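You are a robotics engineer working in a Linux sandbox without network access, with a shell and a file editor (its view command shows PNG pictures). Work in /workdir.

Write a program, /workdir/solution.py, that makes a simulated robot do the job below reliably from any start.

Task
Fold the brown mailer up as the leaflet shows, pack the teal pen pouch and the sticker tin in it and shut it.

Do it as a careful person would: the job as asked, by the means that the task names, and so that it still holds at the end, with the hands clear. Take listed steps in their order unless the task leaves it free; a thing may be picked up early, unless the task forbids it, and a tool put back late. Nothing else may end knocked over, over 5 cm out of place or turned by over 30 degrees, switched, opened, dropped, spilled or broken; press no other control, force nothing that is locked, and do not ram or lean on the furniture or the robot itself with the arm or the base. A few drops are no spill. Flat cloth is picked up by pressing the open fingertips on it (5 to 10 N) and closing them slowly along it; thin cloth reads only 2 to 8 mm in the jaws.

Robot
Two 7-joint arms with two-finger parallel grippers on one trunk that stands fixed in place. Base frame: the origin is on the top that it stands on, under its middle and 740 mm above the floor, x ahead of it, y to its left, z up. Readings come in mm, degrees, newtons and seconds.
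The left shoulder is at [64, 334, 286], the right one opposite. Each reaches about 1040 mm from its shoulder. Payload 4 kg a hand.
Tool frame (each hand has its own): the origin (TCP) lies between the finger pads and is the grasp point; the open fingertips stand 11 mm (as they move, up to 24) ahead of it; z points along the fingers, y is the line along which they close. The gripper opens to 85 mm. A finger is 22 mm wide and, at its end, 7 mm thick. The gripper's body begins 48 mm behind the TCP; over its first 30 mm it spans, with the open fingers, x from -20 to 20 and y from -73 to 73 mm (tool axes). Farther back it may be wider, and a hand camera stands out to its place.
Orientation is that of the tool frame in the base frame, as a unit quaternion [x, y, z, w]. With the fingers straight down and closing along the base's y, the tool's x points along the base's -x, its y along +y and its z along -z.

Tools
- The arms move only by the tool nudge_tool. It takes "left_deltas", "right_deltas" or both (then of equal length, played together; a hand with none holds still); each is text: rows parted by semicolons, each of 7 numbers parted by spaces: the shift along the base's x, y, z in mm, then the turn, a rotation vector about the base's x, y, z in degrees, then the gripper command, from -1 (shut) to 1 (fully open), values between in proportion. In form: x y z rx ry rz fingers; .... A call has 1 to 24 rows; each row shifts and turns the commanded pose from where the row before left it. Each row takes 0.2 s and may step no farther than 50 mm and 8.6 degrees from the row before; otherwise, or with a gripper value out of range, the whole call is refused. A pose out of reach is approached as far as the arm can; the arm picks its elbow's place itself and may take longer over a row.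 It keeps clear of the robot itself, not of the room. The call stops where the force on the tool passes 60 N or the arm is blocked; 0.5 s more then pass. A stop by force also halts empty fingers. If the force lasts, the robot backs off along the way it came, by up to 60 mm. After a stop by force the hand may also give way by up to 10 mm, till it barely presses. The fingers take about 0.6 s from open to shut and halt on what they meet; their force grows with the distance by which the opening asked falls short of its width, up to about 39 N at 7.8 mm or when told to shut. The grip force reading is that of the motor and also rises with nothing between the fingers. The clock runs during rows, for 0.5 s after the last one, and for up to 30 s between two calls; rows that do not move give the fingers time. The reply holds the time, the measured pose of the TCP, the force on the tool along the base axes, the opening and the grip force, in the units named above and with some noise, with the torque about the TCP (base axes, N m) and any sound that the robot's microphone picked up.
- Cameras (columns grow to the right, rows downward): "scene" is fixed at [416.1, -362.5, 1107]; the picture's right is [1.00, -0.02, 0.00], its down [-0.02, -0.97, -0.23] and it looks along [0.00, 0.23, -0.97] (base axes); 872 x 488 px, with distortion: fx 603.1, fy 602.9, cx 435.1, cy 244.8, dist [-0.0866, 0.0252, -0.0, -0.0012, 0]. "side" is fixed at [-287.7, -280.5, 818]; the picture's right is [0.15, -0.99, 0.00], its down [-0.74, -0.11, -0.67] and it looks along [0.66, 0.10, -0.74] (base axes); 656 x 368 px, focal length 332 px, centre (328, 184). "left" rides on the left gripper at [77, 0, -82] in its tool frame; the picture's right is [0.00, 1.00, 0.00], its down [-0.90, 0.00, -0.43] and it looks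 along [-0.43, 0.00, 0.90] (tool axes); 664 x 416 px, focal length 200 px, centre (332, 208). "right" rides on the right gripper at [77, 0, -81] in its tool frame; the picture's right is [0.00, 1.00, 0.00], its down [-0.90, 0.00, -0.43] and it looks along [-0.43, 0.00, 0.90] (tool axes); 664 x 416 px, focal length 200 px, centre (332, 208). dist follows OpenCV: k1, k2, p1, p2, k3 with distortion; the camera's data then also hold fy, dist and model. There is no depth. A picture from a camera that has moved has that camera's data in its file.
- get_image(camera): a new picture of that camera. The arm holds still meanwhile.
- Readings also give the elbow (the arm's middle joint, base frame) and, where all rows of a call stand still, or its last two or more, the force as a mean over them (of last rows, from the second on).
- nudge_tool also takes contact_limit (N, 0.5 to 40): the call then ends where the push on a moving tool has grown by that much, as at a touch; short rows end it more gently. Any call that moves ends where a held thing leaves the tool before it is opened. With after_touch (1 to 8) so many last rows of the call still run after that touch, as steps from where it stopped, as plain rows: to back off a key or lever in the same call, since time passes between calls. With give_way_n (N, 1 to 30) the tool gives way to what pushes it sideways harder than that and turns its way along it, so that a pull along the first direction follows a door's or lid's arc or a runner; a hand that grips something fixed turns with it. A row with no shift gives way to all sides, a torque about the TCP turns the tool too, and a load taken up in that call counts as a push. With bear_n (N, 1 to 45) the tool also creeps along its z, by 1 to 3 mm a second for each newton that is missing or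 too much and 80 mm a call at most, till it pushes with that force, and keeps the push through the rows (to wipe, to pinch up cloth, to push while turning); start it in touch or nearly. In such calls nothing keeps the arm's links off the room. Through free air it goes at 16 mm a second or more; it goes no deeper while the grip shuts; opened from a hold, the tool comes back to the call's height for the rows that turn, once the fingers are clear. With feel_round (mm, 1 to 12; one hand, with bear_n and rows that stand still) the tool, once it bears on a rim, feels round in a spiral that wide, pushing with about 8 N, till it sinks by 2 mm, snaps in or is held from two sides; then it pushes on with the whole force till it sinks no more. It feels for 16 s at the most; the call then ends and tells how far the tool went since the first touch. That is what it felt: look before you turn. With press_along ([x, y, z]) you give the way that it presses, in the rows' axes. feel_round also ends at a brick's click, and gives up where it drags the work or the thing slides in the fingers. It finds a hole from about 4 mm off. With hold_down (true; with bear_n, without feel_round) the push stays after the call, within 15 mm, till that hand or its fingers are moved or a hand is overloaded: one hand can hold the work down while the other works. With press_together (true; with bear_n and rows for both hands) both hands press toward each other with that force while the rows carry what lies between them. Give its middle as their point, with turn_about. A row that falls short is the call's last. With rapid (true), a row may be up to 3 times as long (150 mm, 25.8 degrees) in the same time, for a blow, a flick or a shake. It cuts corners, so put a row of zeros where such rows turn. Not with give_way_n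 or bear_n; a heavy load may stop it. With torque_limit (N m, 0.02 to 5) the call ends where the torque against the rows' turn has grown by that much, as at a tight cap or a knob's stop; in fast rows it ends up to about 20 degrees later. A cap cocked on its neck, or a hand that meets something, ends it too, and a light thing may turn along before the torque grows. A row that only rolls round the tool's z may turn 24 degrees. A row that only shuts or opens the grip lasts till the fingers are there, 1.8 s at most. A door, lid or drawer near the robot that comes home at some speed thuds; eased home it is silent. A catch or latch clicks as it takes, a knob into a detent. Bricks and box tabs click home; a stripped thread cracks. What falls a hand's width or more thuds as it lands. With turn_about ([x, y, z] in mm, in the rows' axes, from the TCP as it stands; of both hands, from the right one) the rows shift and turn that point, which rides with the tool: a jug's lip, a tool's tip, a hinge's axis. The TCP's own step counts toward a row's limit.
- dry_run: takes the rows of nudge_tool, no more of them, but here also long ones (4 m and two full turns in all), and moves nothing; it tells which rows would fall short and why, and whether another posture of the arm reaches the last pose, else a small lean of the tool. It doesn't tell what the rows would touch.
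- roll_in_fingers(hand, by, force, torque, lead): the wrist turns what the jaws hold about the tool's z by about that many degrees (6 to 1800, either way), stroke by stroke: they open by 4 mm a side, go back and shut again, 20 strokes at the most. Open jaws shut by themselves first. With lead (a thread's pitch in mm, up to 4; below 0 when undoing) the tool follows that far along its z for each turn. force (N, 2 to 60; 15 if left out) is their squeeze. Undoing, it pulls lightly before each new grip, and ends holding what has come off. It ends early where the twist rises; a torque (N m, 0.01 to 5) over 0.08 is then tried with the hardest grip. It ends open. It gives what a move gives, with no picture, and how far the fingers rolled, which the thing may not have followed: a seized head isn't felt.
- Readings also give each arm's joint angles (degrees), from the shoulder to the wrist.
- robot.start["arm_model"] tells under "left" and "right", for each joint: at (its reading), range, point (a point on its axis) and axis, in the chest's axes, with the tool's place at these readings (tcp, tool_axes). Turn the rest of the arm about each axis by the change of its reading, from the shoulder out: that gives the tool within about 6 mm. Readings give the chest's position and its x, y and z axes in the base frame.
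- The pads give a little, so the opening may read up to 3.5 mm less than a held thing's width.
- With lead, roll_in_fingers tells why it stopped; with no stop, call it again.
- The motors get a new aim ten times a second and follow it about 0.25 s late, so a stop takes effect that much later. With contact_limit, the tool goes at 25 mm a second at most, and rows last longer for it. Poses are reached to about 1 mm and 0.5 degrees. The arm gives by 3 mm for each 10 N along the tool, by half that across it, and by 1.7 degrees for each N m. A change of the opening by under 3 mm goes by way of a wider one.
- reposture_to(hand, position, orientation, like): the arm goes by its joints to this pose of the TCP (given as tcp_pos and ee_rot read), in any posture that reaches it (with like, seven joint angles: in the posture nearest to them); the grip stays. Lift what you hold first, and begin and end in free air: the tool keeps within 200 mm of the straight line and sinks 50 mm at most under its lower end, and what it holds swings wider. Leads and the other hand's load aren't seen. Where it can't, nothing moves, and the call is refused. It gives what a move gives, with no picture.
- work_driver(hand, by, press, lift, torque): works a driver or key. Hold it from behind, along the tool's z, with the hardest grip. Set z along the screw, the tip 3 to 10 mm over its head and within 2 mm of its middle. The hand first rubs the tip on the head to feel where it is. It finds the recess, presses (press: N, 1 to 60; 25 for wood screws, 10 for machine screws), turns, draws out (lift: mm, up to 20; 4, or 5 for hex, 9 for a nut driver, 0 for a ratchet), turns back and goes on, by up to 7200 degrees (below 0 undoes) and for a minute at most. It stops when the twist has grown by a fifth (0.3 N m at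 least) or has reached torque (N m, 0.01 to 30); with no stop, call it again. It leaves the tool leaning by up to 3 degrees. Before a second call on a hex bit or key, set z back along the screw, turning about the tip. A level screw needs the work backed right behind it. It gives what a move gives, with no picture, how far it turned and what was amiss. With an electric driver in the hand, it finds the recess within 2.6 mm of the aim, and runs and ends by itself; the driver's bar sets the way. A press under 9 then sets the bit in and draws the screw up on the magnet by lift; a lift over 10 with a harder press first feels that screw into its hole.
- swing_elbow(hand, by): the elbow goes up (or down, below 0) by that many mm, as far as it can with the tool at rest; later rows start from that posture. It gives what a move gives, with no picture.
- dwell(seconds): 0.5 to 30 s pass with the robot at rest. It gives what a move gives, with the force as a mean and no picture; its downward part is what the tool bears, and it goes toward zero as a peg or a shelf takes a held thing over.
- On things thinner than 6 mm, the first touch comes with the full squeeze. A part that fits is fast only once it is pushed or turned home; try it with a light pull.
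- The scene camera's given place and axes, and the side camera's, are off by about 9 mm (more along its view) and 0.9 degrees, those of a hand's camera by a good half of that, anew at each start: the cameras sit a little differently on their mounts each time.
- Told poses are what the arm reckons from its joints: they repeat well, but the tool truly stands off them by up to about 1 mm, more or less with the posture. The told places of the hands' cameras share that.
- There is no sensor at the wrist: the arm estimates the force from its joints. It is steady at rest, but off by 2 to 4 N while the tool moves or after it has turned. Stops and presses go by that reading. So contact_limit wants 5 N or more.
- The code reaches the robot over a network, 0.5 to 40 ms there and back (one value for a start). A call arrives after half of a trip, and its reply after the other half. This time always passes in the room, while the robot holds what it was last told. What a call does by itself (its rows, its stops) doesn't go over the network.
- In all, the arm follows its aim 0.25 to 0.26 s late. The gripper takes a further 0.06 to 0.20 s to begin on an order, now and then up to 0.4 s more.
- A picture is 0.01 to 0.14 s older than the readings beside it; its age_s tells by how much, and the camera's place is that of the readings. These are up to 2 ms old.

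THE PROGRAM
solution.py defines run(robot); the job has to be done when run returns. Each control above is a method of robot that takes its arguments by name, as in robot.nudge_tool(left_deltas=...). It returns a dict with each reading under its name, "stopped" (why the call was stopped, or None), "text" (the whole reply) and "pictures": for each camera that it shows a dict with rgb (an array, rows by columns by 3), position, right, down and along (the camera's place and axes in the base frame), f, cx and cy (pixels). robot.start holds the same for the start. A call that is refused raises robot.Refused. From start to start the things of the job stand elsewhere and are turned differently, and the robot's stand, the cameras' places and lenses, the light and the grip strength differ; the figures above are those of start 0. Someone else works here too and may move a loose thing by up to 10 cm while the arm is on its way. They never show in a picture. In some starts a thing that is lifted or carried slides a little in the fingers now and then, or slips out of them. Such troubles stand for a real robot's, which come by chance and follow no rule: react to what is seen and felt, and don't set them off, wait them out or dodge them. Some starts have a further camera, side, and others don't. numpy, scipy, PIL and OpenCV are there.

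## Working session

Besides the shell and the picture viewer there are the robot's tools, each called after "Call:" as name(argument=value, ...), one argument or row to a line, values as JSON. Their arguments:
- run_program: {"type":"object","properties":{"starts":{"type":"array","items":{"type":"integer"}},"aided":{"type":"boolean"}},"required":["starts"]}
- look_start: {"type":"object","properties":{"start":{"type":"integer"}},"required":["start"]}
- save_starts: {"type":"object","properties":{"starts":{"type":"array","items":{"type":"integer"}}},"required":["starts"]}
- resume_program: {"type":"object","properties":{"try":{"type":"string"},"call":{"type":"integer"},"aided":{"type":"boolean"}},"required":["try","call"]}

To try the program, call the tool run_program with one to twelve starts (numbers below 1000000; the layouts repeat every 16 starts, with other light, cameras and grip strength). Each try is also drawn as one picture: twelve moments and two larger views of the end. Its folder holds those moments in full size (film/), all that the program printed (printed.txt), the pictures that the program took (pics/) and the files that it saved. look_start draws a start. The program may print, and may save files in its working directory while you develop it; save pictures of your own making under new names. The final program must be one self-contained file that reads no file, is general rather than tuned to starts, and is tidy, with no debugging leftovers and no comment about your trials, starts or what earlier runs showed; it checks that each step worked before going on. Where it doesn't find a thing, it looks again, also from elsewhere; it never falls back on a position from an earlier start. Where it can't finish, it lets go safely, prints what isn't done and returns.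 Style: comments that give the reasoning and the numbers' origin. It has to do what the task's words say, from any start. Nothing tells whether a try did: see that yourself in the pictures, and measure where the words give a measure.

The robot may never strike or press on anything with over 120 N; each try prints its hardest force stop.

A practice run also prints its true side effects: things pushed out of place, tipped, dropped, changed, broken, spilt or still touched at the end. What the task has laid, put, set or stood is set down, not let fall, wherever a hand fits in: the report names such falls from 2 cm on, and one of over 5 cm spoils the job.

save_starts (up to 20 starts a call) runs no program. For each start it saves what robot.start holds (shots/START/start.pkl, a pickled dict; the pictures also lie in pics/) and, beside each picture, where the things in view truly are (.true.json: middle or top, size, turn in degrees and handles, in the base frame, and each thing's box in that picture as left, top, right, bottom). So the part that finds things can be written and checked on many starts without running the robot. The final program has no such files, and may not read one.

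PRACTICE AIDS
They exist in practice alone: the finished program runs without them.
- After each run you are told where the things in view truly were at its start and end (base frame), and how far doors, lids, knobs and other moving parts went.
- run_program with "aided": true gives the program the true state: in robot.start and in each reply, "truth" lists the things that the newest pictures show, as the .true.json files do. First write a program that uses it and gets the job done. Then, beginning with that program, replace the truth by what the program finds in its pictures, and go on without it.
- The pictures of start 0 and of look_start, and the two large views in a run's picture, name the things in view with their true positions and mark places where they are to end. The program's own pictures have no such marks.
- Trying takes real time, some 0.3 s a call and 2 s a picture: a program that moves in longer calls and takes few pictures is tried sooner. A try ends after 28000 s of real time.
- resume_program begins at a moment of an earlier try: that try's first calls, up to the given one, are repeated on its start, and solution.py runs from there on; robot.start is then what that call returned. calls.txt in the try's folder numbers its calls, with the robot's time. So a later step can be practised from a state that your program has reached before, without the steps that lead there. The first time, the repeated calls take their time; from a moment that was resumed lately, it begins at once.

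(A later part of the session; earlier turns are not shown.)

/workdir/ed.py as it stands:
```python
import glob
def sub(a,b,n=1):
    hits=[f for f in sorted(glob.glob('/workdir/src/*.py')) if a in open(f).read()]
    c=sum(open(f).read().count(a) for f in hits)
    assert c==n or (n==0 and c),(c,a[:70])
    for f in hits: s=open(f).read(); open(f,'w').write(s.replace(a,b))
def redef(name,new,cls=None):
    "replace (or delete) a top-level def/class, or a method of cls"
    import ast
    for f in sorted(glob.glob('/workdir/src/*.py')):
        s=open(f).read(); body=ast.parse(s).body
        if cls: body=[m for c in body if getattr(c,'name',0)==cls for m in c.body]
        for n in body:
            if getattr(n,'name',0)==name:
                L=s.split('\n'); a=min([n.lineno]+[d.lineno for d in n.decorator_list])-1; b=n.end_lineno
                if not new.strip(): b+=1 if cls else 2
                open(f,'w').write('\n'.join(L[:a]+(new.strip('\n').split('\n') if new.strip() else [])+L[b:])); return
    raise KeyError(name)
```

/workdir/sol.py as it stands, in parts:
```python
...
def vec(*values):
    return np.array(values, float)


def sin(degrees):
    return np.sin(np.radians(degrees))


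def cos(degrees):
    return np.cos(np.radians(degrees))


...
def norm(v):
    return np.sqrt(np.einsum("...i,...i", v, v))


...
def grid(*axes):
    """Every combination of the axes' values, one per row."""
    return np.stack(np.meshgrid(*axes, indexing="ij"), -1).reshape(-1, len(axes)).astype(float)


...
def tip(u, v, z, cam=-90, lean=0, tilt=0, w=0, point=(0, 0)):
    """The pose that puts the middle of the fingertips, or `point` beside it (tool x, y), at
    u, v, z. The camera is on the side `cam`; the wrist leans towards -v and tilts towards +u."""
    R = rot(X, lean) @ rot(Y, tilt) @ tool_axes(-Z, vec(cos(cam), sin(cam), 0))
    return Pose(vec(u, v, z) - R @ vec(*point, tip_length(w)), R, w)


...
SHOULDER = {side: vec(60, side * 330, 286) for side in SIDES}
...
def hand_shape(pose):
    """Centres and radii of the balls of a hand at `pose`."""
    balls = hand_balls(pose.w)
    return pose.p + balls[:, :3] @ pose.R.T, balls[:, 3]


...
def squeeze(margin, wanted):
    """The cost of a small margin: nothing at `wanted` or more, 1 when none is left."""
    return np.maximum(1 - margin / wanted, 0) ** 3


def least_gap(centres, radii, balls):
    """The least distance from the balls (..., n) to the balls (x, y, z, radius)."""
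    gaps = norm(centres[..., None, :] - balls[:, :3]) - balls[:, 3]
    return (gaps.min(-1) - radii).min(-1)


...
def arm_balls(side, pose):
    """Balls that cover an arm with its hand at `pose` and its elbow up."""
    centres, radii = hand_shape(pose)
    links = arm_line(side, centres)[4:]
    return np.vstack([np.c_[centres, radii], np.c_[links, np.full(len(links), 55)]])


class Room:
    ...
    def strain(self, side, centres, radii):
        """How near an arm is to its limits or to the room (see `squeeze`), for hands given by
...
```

```bash
cd /workdir && python3 - <<'E'
from ed import *
redef('roomy_spot','''
    def roomy_spot(self, side, height, balls, wanted):
        """An easy pose near by, at which an arm is `wanted` clear of these balls if it can be."""
        def cost(pose):
            (centres, radii), arm = hand_shape(pose), arm_balls(side, pose)
            return (self.room.strain(side, centres, radii)
                    + 3 * squeeze(least_gap(arm[:, :3], arm[:, 3], balls), wanted)
                    + norm(centres - hand_shape(self.arms.aim[side])[0]).max() / 1000)

        return min((tip(*SHOULDER[side][:2] + far * vec(cos(a), sin(a)), height, cam=a, w=40)
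                    for far, a in grid((340, 420), side * np.arange(-45, 121, 15))), key=cost)
''',cls='Job')
E
cat > fk <<'E'
#!/bin/bash
# fk A B : offline planner on two lists of layouts
(python3 fake.py $1 > /tmp/f1 & python3 fake.py $2 > /tmp/f2; wait; cat /tmp/f1 /tmp/f2 | sed 's/  */ /g; s/\[ /[/g; s/ T [a-z ]* \([0-9.]*\)[^]]*][^]]*]/ T\1/g; s/[+-]1\[[^]]*]>\[[^]]*] //g' | tr -d '\n' | sed 's/==/\n/g'); echo
E
chmod +x fk; ./mk h_aided.py; ./fk "14 2" "0 9"; ./lo 040 2 | head -9 | cut -c1-420; ./lo 040 9 | head -4 | cut -c1-400
```

```text
 14 T0.6 S 12 [180 -80 130] S 11 [336 -80 100] S 9 [312 -60 110] S 7 [300 -120 90] T0.1 T0.0 S 3 [372 -200 90] S 2 [288 -160 90] 579s sim, 40s cpu {'strain perform>fold_wings>pinch': (0.9, -1, [231, -286, 160], 'near3'), 'strain perform>fold_wings': (1.0, 1, [361, -48, 156], 'gap0')}
 2 T0.9 S 12 [408 240 100] S 9 [408 240 80] T0.0 S 4 [324 160 80] T0.0 519s sim, 32s cpu {'strain perform>prepare>slide': (1.1, -1, [148, -73, 22], 'gap-1')}
 0 S 12 [432 -240 80] S 9 [420 -240 100] T0.4 T0.0 T0.1 S 3 [324 -160 100] 528s sim, 36s cpu {}
 9 T0.7 S 12 [312 -60 80] S 10 [324 60 90] S 8 [300 40 70] S 6 [312 -140 100] T0.0 T0.0 548s sim, 31s cpu {}
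#### 2
3 front wall:
    TRANSFER pouch 0.4 1 y5 lean-15 [648 156 63] [ 640 -155 60] L5 ERR[-0.3, -2.3, -0.3] ; L7 ERR[2.9, -2.8, -0.2] front=12(0);
    TROUBLE fold the front wall: the box does not look as it should L8 mv6 ;
53 front wall: L12 front=89(89) fe+=-18(-18) fe-=-18(-18);
80 left back ear: L14 be+=13(0); L15 be+=86(87);
103 right back ear: L17 be-=12(0); L18 be-=86(87);
126 front ears: L20 fe+=90(90) fe-=90(89);
143 raise the back wall: L24 mv28 ERR[-0.8, -2.4, -0.2] back=45(90) be-=91(81);
#### 9
7 front wall:
    TRANSFER r tin 0.7 -1 y-5 lean15 [104 46 70] [ 325 -505 330] L5 ERR[-2.6, -1.2, 0.1] ; L6 ERR[-2.1, -0.8, -0.0] ; L7 ERR[-2.7, -0.8, 0.0] ; L8 ERR[-2.3, -1.2, -0.2] front=15(0);
    TROUBLE fold the front wall: the box does not look as it should
```

```bash
cd /workdir && cat src/45_track.py
```

```text
# ---------------------------------------------------------------------------- measuring the box

EDGE_IS_CREASE = EDGE_NEXT == np.array(
    [NAMES.index(panel.parent) if panel.parent else -2 for panel in PANELS.values()])[EDGE_PANEL]
EDGE_IS_CUT = ~EDGE_IS_CREASE & np.array(
    [beyond < 0 or PANELS[NAMES[beyond]].parent != NAMES[own]
     for own, beyond in zip(EDGE_PANEL, EDGE_NEXT)])


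def carried_by(name):
    """The numbers of a panel and of all that hang on it."""
    children = [child for child in NAMES if PANELS[child].parent == name]
    return sum(map(carried_by, children), [NAMES.index(name)])


class Outline:
    """The edges of the box that a view should show: where, and which way is out of the card."""

    def __init__(self, view, place, folds, panels=None):
        R, t = panel_frames(folds)
        bent = np.array([abs(folds[name]) > 25 for name in NAMES])[EDGE_PANEL]
        wanted = EDGE_IS_CUT | EDGE_IS_CREASE & bent
        index = np.flatnonzero(wanted if panels is None else wanted & np.isin(EDGE_PANEL, panels))
        own, points = EDGE_PANEL[index], box_edges(folds)[index]
        camera = local(view.position, place)
        outward, face = np.einsum("nij,nj->ni", R[own], EDGE_OUT[index]), R[own, :, 2]
        across = unit(np.cross(np.cross(face, outward), points - camera))
        across *= np.sign((across * outward).sum(1))[:, None]
        # Of the two corners of a cut edge, the outer one in the picture bounds the card.
        corner = HALF_CARD * face * np.sign((face * across).sum(1))[:, None]
        points = points + corner

        # Follow each line of sight in each panel's flat frame to see whether the panel is in it.
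        start = np.einsum("pji,pj->pi", R, camera - t)[:, None]
        sight = (points + across - camera) @ R
        part = (HALF_CARD - start[..., 2]) / (sight[..., 2] + 1e-9)
        numbers = np.arange(len(NAMES))[:, None]
        hidden = (panel_at(start + part[..., None] * sight) == numbers) & (numbers != own)
        hidden &= (part > 0) & (part < 1 - 4 / norm(sight))

        pixels = view.project(placed(points, place))
        shown = ~hidden.any(0) & (view.sample(view.free, pixels) > 0.99)
        self.view, self.index, self.corner = view, index[shown], corner[shown]
        self.pixels = pixels[shown]
        self.normal = unit(view.project(placed(points + across, place)) - pixels)[shown]
        along = view.project(placed(points + np.cross(face, outward), place)) - pixels
        self.along = unit(along[shown])
        self.normal = unit(self.normal - self.along * (self.normal * self.along).sum(1)[:, None])
        # Creases are rounded, and edges seen end on fill few pixels: both count for less.
        self.weight = np.where(EDGE_IS_CUT[self.index], 1, 0.5) * np.minimum(norm(along[shown]) * 2, 1)

    def offsets(self, edges, place):
        """How many pixels outward the edges move if the box or the camera is changed."""
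        pixels = self.view.project(placed(edges[self.index] + self.corner, place))
        return ((pixels - self.pixels) * self.normal).sum(1)

    def match(self, sigma):
        """For each edge, the offset of the nearest step in the picture that has card on its
        inner side, and how well (0 to 1) that step agrees within about `sigma` pixels."""
        view = self.view
        steps = np.arange(-np.ceil(2.5 * sigma) - 4, np.ceil(2.5 * sigma) + 5)
        pixels = (self.pixels[:, None, None] + steps[:, None, None] * self.normal[:, None, None]
                  + vec(-3, -1.5, 0, 1.5, 3)[:, None] * self.along[:, None, None])
        red, light, free = (view.sample(c, pixels).mean(2) for c in (view.red, view.light, view.free))
        red_step, light_step = (3.4 * ndimage.gaussian_filter1d(c, 0.8, order=1, mode="nearest")
                                for c in (red, light))
        # Colour is noisy in the dark; the wood's grain stays under a step of 0.2 in brightness.
        strength = np.hypot(red_step * np.exp(np.minimum(light, 0)), light_step / 0.3)
        before, peak, after = strength[:, 2:-4], strength[:, 3:-3], strength[:, 4:-2]
        tallest = ndimage.maximum_filter1d(strength, 5)[:, 3:-3]
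        where = steps[3:-3] + np.clip((after - before) / (4 * peak - 2 * (before + after) + 1e-6), -1, 1)
        vote = (peak >= tallest) * np.clip(2.5 * peak - 0.75, 0, 1) * (free[:, :-6] * free[:, 6:] > 0.9)
        vote *= np.clip(2 * np.maximum(red[:, 1:-5], red[:, 2:-4]), 0, 1)
        vote *= np.exp(-0.5 * (where / sigma) ** 2)
        best = np.arange(len(vote)), vote.argmax(1)
        return where[best], vote[best]


def agreement(views, place, folds, panels=None, sigma=1.5):
    """How many of the expected edges the pictures bear out, and how many are expected."""
    outlines = [Outline(view, place, folds, panels) for view in views]
    return (sum(outline.match(sigma)[1] @ outline.weight for outline in outlines),
            sum(outline.weight.sum() for outline in outlines))


class Mounts:
    """How each camera sits off its told pose (see View.error), and how surely that is known.
    The first spreads are those of the robot's description; the flat blank is the test chart."""

    def __init__(self):
        self.errors = np.zeros(6 * len(CAMERAS))
        self.certainty = np.diag(np.kron((2, 1, 1), (3, 3, 6, 0.3, 0.3, 0.3)) ** -2.0)

    def apply(self, views):
        for view in views:
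            view.error = self.errors.reshape(-1, 6)[CAMERAS.index(view.camera)]


def fit_box(views, place, folds, free=(), mounts=None, sigmas=(4, 3, 2, 1.4, 1, 1)):
    """Least squares on the edges for the box's place and the creases `free`; `mounts`, if
    given, are improved along with them. The edges are sought ever more narrowly."""
    first = 3 + len(free)
    prior = state = np.r_[place, [folds[name] for name in free], mounts.errors if mounts else []]
    certainty = np.diag(np.r_[20, 20, np.full(len(state) - 2, 6.0)] ** -2)
    if mounts:
        certainty[first:, first:] = mounts.certainty

    def unpack(values):
        if mounts:
            mounts.errors = values[first:]
            mounts.apply(views)
        return values[:3], {**folds, **dict(zip(free, values[3:first]))}

    for sigma in sigmas:
        outlines = [Outline(view, *unpack(state)) for view in views]
        miss, vote = map(np.concatenate, zip(*(outline.match(sigma) for outline in outlines)))
        weight = vote * np.concatenate([outline.weight for outline in outlines])
        slopes = []
        for nudge in 0.1 * np.eye(len(state)):
            nudged_place, nudged_folds = unpack(state + nudge)
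            edges = box_edges(nudged_folds)
            slopes.append(np.concatenate([o.offsets(edges, nudged_place) for o in outlines]))
        slopes = np.array(slopes) / 0.1
        total = slopes * weight @ slopes.T + certainty
        state = state + np.linalg.solve(total, slopes * weight @ miss + certainty @ (prior - state))
    if mounts:
        mounts.certainty = np.linalg.inv(np.linalg.inv(total)[first:, first:])
    return unpack(state)


def scan_crease(views, place, folds, name, angles):
    """The one of `angles` at which the pictures best bear out a panel's edges."""
    def support(angle):
        found, expected = agreement(views, place, {**folds, name: angle}, carried_by(name), 2.5)
        return found - 0.35 * expected - 0.02 * abs(angle - folds[name])

    return float(max(angles, key=support))


def likely_places(views, place, folds, reach, turn, count):
    """A few places within `reach` and `turn` of `place` where the box's edges fall on steps of
    the right direction in the pictures."""
    shifts = np.arange(-reach, reach + 1, 4)
    axes = place[0] + shifts, place[1] + shifts, place[2] + np.arange(-turn, turn + 1, 2)
    places = grid(*axes)
    score = np.zeros(len(places))
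    for view in views:
        outline = Outline(view, place, folds)
        slopes = [np.array(np.gradient(cv2.GaussianBlur(c, (0, 0), 1.2))) * 4.2 * scale for c, scale
                  in ((view.red, np.exp(np.minimum(view.light, 0))), (view.light, 1 / 0.3))]
        direction = np.round(atan2(*outline.normal.T[::-1]) / 30) % 6
        points = box_edges(folds)[outline.index] + outline.corner
        for k in range(6):
            strength = np.hypot(*(sin(30 * k) * down + cos(30 * k) * right for down, right in slopes))
            steps = np.float32(np.clip(2.5 * strength - 1, 0, 1) * np.clip(4 * view.red, 0, 1))
            steps = cv2.GaussianBlur(steps, (0, 0), 1.5) - 0.7 * cv2.GaussianBlur(steps, (0, 0), 10)
            steps *= view.free
            for point, weight in zip(points[direction == k][::2], outline.weight[direction == k][::2]):
                score += weight * view.sample(steps, view.project(placed([point], places)[:, 0]))
    peaks = ndimage.maximum_filter(score.reshape(list(map(len, axes))), 5).ravel() == score
    return places[peaks][np.argsort(-score[peaks])[:count]]


def track_box(views, place, guesses, fixed, unsure, reach):
    """The box's place and creases, and the share of its edges that the pictures bear out (0.6 to
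    0.8 if right, under 0.4 by chance). The creases are near those of one of the `guesses`, except
    that `unsure` ones may be anywhere. If the box is not at `place` it is sought within `reach`."""
    def fitted(start, folds):
        free = [name for name in NAMES if name in unsure or abs(folds[name]) > 4 and name not in fixed]
        state = fit_box(views, start, folds, free, sigmas=(7, 5, 3.5, 2.5, 1.7, 1.2, 1))
        found, expected = agreement(views, *state)
        return *state, found / (expected + 20)

    states = [fitted(place, folds) for folds in guesses]
    if max(share for _, _, share in states) < 0.53:
        states += [fitted(start, folds) for folds in guesses
                   for start in likely_places(views, place, folds, reach, 32, 4)]
    place, folds, share = max(states, key=lambda state: state[2])
    for name in unsure:
        folds[name] = scan_crease(views, place, folds, name, np.arange(-18, 121, 3))
    return fitted(place, folds) if unsure else (place, folds, share)
```

```bash
cd /workdir && wc -l src/*.py && cat src/60_stages.py
```

```text
  126 src/10_base.py
  100 src/20_blank.py
  163 src/30_arms.py
  238 src/40_vision.py
  183 src/45_track.py
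  244 src/50_plan.py
  323 src/60_stages.py
  517 src/70_job.py
 1894 total
# ---------------------------------------------------------------------------- the stages
#
# A crease keeps about half of the angle that it was folded to, and some 12 degrees more if it
# is held there for half a minute.
# `s` is the side of the hand that leads; most stages can be done mirrored.

SET_TIME = 30


def outward(s):
    """The camera on the arm's own side, where it is out of the other hand's way."""
    return 90 * s - 90


def lookout(s):
    """From here a hand camera sees the open box."""
    return tip(s * 140, -10, 130, lean=5)


def side_creases(s):
    return [(name, s) for name in ("outer", "top", "inner", "front ear", "back ear")]


def lift_flap(job, s, finger, length, ramp, angle, curl=0):
    """Lift a flat flap to `angle`. finger(out, z, ramp) is a pose counted from the flap's
    crease; a flap with more creases in it shortens by `curl` on the way.

    The side of the shut fingers pushes 6 mm into the flap's edge (10 N) and takes it up by
    friction, leaning back to make a ramp. While card and fingertip both start on the table, that
    hold is precarious. So a first pass only breaks the crease; it leaves the edge some 12 mm up,
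    and the second pass gets well under it."""
    low = -5 if job.overhangs(finger(length, 0)) else -1  # beyond the table's edge, card droops

    def sweep(last, under):
        job.move({s: [finger(length + 7, 12), finger(length + 7, low + 0.5)]})
        job.move({s: [finger(length - 6, low)]}, step=3)
        angles = span(0, last, 4)
        radii = length - 6 - (curl + under) * np.minimum(angles / 30, 1)
        job.move({s: [finger(r * cos(a), low + r * sin(a), min(ramp, 1.7 * a))
                      for a, r in zip(angles, radii)]})

    sweep(min(angle, 42), 0)
    job.move({s: [finger(length + 7, length / 2 + 10)]}, step=10)
    job.measure()
    sweep(angle, 5)


def fold_front_wall(job, s):
    def finger(out, z, ramp=0):
        return tip(s * 26, -WALL_V - out, z, lean=ramp, point=(-PAD, 0))  # beside the notch

    holder = tip(s * 26, 36, 3, cam=outward(-s), lean=-5)  # in line, so the blank doesn't spin
    job.reach({s: finger(WALL + 7, 90), -s: holder.raised(90)})
    job.press(-s, holder, 12)
    lift_flap(job, s, finger, WALL, ramp=25, angle=60)
    job.move({s: [finger(11, 45, 25)]
              + [finger(50 * cos(a), HALF_CARD + 50 * sin(a), 25) for a in span(78, 153, 8)]}, step=8)
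    job.wait(SET_TIME)
    job.move({s: [finger(-7, 55, 25), finger(33, 70, 25)]}, step=15)
    job.move({s: [finger(WALL + 7, 100)], -s: [holder.raised(100)]})
    job.expect({"front": 88, ("front ear", 1): -7, ("front ear", -1): -7})


def fold_back_ear(job, s):
    """Fold a back ear right over while its wall still lies flat; it springs back upright."""
    def finger(out, z, ramp=0):
        return tip(s * (EAR_U + out), 82, z, cam=outward(s), lean=8, tilt=s * ramp, point=(-PAD, 0))

    holder = tip(-s * 70, 80, 4, cam=outward(-s), lean=10)
    job.reach({s: finger(58, 90), -s: holder.raised(90)})
    job.press(-s, holder, 10)
    lift_flap(job, s, finger, EAR_END - EAR_U, ramp=8, angle=60)
    job.move({s: [finger(*spot) for spot in ((0, 40), (-16, 38), (-34, 31), (-51, 22), (-56, 12.5))]},
             step=10)
    job.move({s: [finger(-56, 90)]})
    job.move({s: [finger(30, 100).jaws(85)], -s: [holder.raised(90)]})
    job.expect({("back ear", s): 86})


def fold_front_ears(job, _):
    """Pinch both front ears and turn them in together; their torques cancel."""
    def grip(s, angle):
        return tip(s * (EAR_U + 38 * cos(angle)), 38 * sin(angle) - WALL_V, 35,
                   cam=atan2(-sin(angle), -s * cos(angle)))

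    start = {s: job.folds["front ear", s] for s in SIDES}
    job.reach({s: grip(s, start[s]).jaws(60).raised(75) for s in SIDES})
    job.pinch({s: grip(s, start[s]) for s in SIDES}, 60)
    job.move({s: [grip(s, a) for a in np.linspace(start[s], 150, 22)] for s in SIDES})
    job.wait(SET_TIME)
    job.move({s: [grip(s, a) for a in span(150, 90, 7.5)] for s in SIDES})
    job.let_go(SIDES)
    job.expect({("front ear", s): 89 for s in SIDES})


def raise_back_wall(job, s):
    """Raise the back wall by its ears, hand over hand since a wrist can only lean so far.
    It would spring back, so hand s holds it until the other side has locked it."""
    def grip(side, angle, lean, height, depth):
        return tip(side * EAR_U, WALL_V + height * cos(angle) - depth * sin(angle),
                   HALF_CARD + height * sin(angle) + depth * cos(angle), lean=lean)

    job.reach({side: grip(side, 0, 0, 28, 22).jaws(50).raised(100) for side in SIDES})
    for side, angle, spot in ((s, 0, (28, 22)), (-s, 30, (22, 25)), (s, 60, (24, 27))):
        job.move({side: [grip(side, angle, 0, *spot).jaws(45).raised(60)]})
        job.pinch({side: grip(side, angle, 0, *spot)}, 45)
        if angle:
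            job.let_go([-side])
        job.move({-side: [tip(-side * 115, -15, 115, w=45)]})
        job.move({side: [grip(side, angle + lean, lean, *spot) for lean in span(0, 30, 5)]})
        job.expect({"back": angle + 30, "floor": 0})
    job.move({s: [grip(s, 90, 30, *spot).raised(-5)]})  # 15 N keep the floor down
    roll_side(job, -s)
    job.let_go([s])


def fold_other_side(job, s):
    holder = tip(-s * EAR_U, -5, 30, lean=8)
    job.reach({s: lookout(s), -s: holder.jaws(40).raised(70)})
    job.pinch({-s: holder}, 40)
    job.move({-s: [holder.raised(-4)]})
    roll_side(job, s)
    job.let_go([-s])


def side_states(s):
    """How a side flap can be: half rolled, lying, sprung out again after rolling, or rolled."""
    return [dict(zip(side_creases(s), angles))
            for angles in ((46, 50, 19), (0, 0, 10), (50, 50, 60), (90, 80, 100))]


def bend_side(job, s):
    """Bend a side flap over the ears with shut fingers; an open fingertip would fold under it."""
    def finger(out, z, ramp=0):
        lean = np.clip(z / 8, 0, 10)  # upright on the table, clear of the lid higher up
        return tip(s * (SIDE_U + out), 7 - lean, z, cam=outward(s), lean=lean, tilt=s * ramp,
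                   point=(-PAD, 0))

    job.reach({s: finger(139, 100)})
    lift_flap(job, s, finger, SIDE_END - SIDE_U, ramp=15, angle=30, curl=12)
    job.move({s: [finger(*spot) for spot in ((72, 78, 22), (40, 97, 28), (0, 102, 25),
                                             (-28, 90, 18), (-44, 66, 8), (-48, 42, 0))]}, step=10)
    job.move({s: [finger(-48, 135), finger(70, 140).jaws(85)]}, step=25)
    job.measure(guesses=side_states(s))


def lock_side(job, s):
    """Take a bent side flap down inside the box and drive its tabs into the floor's slots."""
    def fork(z, w, tilt=0, out=0):
        """Open fingers, the outer one's tip at height z and `out` from the upright wall."""
        return tip(s * (100 + out), -5, z, lean=8, tilt=s * tilt, w=w, point=(0, -s * w / 2))

    def draw(*steps):
        """One call a step, since the fingers may lag behind the arm by half a second."""
        for z, w in steps:
            job.move({s: [fork(z, w)]})

    # The outer finger stands the wall up while the inner one sweeps the flap over and down.
    job.move({s: [fork(125, 46, 15, 110), fork(48, 46, 20, 110)]})
    job.move({s: [fork(50, 46, 35, 58), fork(46, 46, 35)]}, step=10)
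    job.move({s: [fork(40, 46, 17), fork(37, 46)]}, step=5.5, turn=3)
    job.listen()
    draw((31, 41), (24, 36), (17, 31))
    # The tabs stand 2 mm proud, so the flap has to rise as they pass over the floor. The fingers
    # rise with it; else their friction jams it.
    for _ in range(4):
        draw((11, 27), (12.5, 23), (14, 19), (15, 14))
        job.move({s: [fork(14, 10).jaws(0)]})
        if job.pinches(s):
            break
    drawn_up = job.pinches(s)
    job.move({s: [fork(12, 10).jaws(0), fork(12, 10).jaws(8)]})
    job.move({s: [fork(12, 36, out=13)]})
    job.move({s: [fork(78, 36, out=13)]})
    if drawn_up:
        job.press(s, tip(s * 93, -5, 66, lean=8), 14)  # the tabs snap in at a good 20 N
    job.move({s: [tip(s * 93, -5, 140, lean=8)]})
    if job.listen() >= 2:
        job.expect(dict.fromkeys(side_creases(s), 90))
        job.locked.add(s)
    else:
        job.measure(guesses=side_states(s))


def roll_side(job, s):
    for _ in range(6):
        (bend_side if job.folds["outer", s] < 25 else lock_side)(job, s)
        if s in job.locked:
            return
    raise Trouble("the side's tabs do not click home")


def pack_pouch(job, _):
    job.reach({side: lookout(side) for side in SIDES})
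    job.pack(POUCH, (90, -90))


def pack_tin(job, _):
    """The tin goes on the pouch, which leaves the way free for the wings and the tuck flap."""
    job.reach({side: lookout(side) for side in SIDES})
    job.pack(TIN, (0,))


def on_lid(slope, along, inside):
    """v and z of a point `along` the lid from its hinge and `inside` of its plane, when the lid
    has come down by `slope` from upright."""
    return 60 - along * sin(slope) - inside * cos(slope), 64.4 + along * cos(slope) - inside * sin(slope)


# How the lid can be after shutting it: shut, or sprung up again with its flap outside.
LID_STATES = [{"lid": 93, "tuck": 86}, {"lid": 64, "tuck": 50}]


def lid_slope(folds):
    return folds["back"] + folds["lid"] - 90


def crease_tuck(job, s):
    def grip(slope, angle):
        return tip(s * 35, *on_lid(slope, LID + 24 * cos(angle), 24 * sin(angle)), cam=outward(s),
                   lean=slope + angle)

    holder = tip(-s * EAR_U, -20, 30, lean=15)
    job.reach({s: grip(-4, 0).jaws(70).drawn(66), -s: holder.jaws(40).raised(65)})
    job.pinch({-s: holder}, 40)
    job.move({-s: [holder.raised(-4)]})
    job.pinch({s: grip(-4, 0)}, 70)
    # The lid is tipped back meanwhile, which saves the wrist 17 degrees of lean.
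    job.move({s: [grip(-4 - 0.2 * a, a) for a in span(0, 85, 5)]
              + [grip(13 - 0.4 * a, a) for a in span(85, 45, 5)]})
    job.let_go([s])
    job.let_go([-s])
    job.expect({"tuck": 39})


def fold_wings(job, s):
    """Turn both wings in and lower the lid by them until they are inside the box. Then one
    hand takes over and holds the lid low until it stays half shut and traps the wings."""
    def grip(side, angle, slope):
        out = vec(side * cos(angle), -sin(angle), 0)
        R = rot(X, slope) @ tool_axes(-cos(10) * Z - sin(10) * out, out)
        spot = vec(side * (WING_U + 36 * cos(angle)), *on_lid(slope, 72, 36 * sin(angle)))
        return Pose(spot, R, 0).drawn(tip_length(0))

    def finger(slope, above=HALF_CARD):
        return tip(s * 30, *on_lid(slope, 75, -above), cam=outward(s), lean=8, point=(0, -s * 7))

    job.reach({side: grip(side, 10, -2).jaws(70).drawn(60) for side in SIDES})
    job.pinch({side: grip(side, 10, -2) for side in SIDES}, 70)
    job.move({side: [grip(side, a, -2) for a in span(10, 98, 5)]
              + [grip(side, min(98, 103 - slope / 4), slope) for slope in span(-2, 48, 5)]
              for side in SIDES})
    job.let_go([s], 38)
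    job.move({s: [tip(s * 150, -70, 190, lean=20), tip(s * 120, 10, 190, cam=outward(s), lean=8),
                  tip(s * 30, 5, 190, cam=outward(s), lean=8), finger(48, 12)]})
    job.move({s: [finger(49)]}, step=3)
    job.let_go([-s], 38)
    job.move({-s: [tip(-s * 130, -140, 130, lean=40)]})
    job.move({s: [finger(slope) for slope in span(49, 72, 4)]}, step=3)
    job.wait(SET_TIME)
    job.move({s: [finger(slope) for slope in span(72, 36, 6)] + [finger(36).raised(50)]})
    job.expect({"lid": 59, "back": 86, "tuck": 30, ("wing", 1): 88, ("wing", -1): 88})


def shut_lid(job, s):
    """One finger curls the tuck flap in behind the front wall, then the other one of the same
    hand presses the lid down. The second hand stands behind the box as a stop."""
    def curl(slope, angle, radius=33, lean=25):
        spot = on_lid(slope, LID + radius * cos(angle), radius * sin(angle))
        return tip(s * 10, *spot, cam=outward(s), lean=lean, w=42, point=(0, s * 21))

    def push(slope, lean, w):
        return tip(s * 10, *on_lid(slope, 78, -HALF_CARD), cam=outward(s), lean=lean, w=w,
                   point=(0, -s * w / 2))

    def stop(v, z):
        return tip(-s * 15, v, z, cam=90, w=80)

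    slope = lid_slope(job.folds)
    job.reach({s: curl(slope - 15, 18, 42), -s: stop(85, 170)})
    job.move({-s: [stop(85, 40)]})
    job.move({-s: [stop(73.5, 40)]}, step=4)
    # The flap's edge passes over the front wall only while the lid slopes by less than 60 degrees,
    # and comes down behind it only if it is curled by more than 104. Some 10 are lost to give.
    if slope > 60:  # a finger's pad lifts the lid by the flap's edge, and the wings keep it up
        tuck = job.folds["tuck"]
        way = [(slope, -10, 85), (slope, tuck, 75), (slope, tuck, 52), (48, tuck, 52), (48, tuck, 78),
               (40, -10, 80)]
        job.move({s: [curl(*spot, lean=45).drawn(-18) for spot in way] + [curl(38, 18, 42)]}, step=8)
        slope = 52
    job.move({s: [curl(np.interp(a, (40, 90), (slope, 51)), a, np.interp(a, (40, 90), (42, 33)))
                  for a in span(20, 124, 5)]})
    job.move({s: [curl(51 + k, 124, lean=25 + k) for k in span(0, 15, 3)]})
    job.move({s: [push(69 + k, 40 - 5 * k, 42 + 3.3 * k) for k in range(8)]})
    job.move({s: [push(83, 5, 65), push(91, 5, 65)]}, step=3)
    job.move({s: [push(91, 5, 65).raised(90)], -s: [stop(90, 40)]})
    job.move({-s: [stop(90, 150)]})
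    job.reach({side: lookout(side) for side in SIDES}, LID_STATES)


def stands(least):
    """The check that a stage's creases have kept at least this angle."""
    return lambda job, stage: all(job.folds[name] >= least for name in stage.creases)


# `sides` are the hands that may lead; `creases` are measured afresh after the stage.
Stage = namedtuple("Stage", "name work sides creases done")
STAGES = [
    Stage("fold the front wall", fold_front_wall, SIDES, ("front",), stands(80)),
    *(Stage(f"fold the {ARM[s]} back ear", fold_back_ear, (s,), (("back ear", s),), stands(70))
      for s in SIDES),
    Stage("fold the front ears", fold_front_ears, (1,), (("front ear", 1), ("front ear", -1)), stands(70)),
    Stage("raise the back wall", raise_back_wall, SIDES, (), lambda job, _: job.locked),
    *(Stage(f"fold the {ARM[s]} side", fold_other_side, (s,), (), lambda job, stage: stage.sides[0] in job.locked)
      for s in SIDES),
    Stage("pack the pen pouch", pack_pouch, (1,), (), lambda job, _: POUCH in job.packed),
    Stage("pack the sticker tin", pack_tin, (1,), (), lambda job, _: TIN in job.packed),
    Stage("crease the tuck flap", crease_tuck, SIDES, ("tuck",), stands(25)),
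    Stage("fold the wings in", fold_wings, SIDES, ("lid",), stands(48)),
    Stage("shut the lid", shut_lid, SIDES, ("lid",), lambda job, _: lid_slope(job.folds) > 80),
]
```

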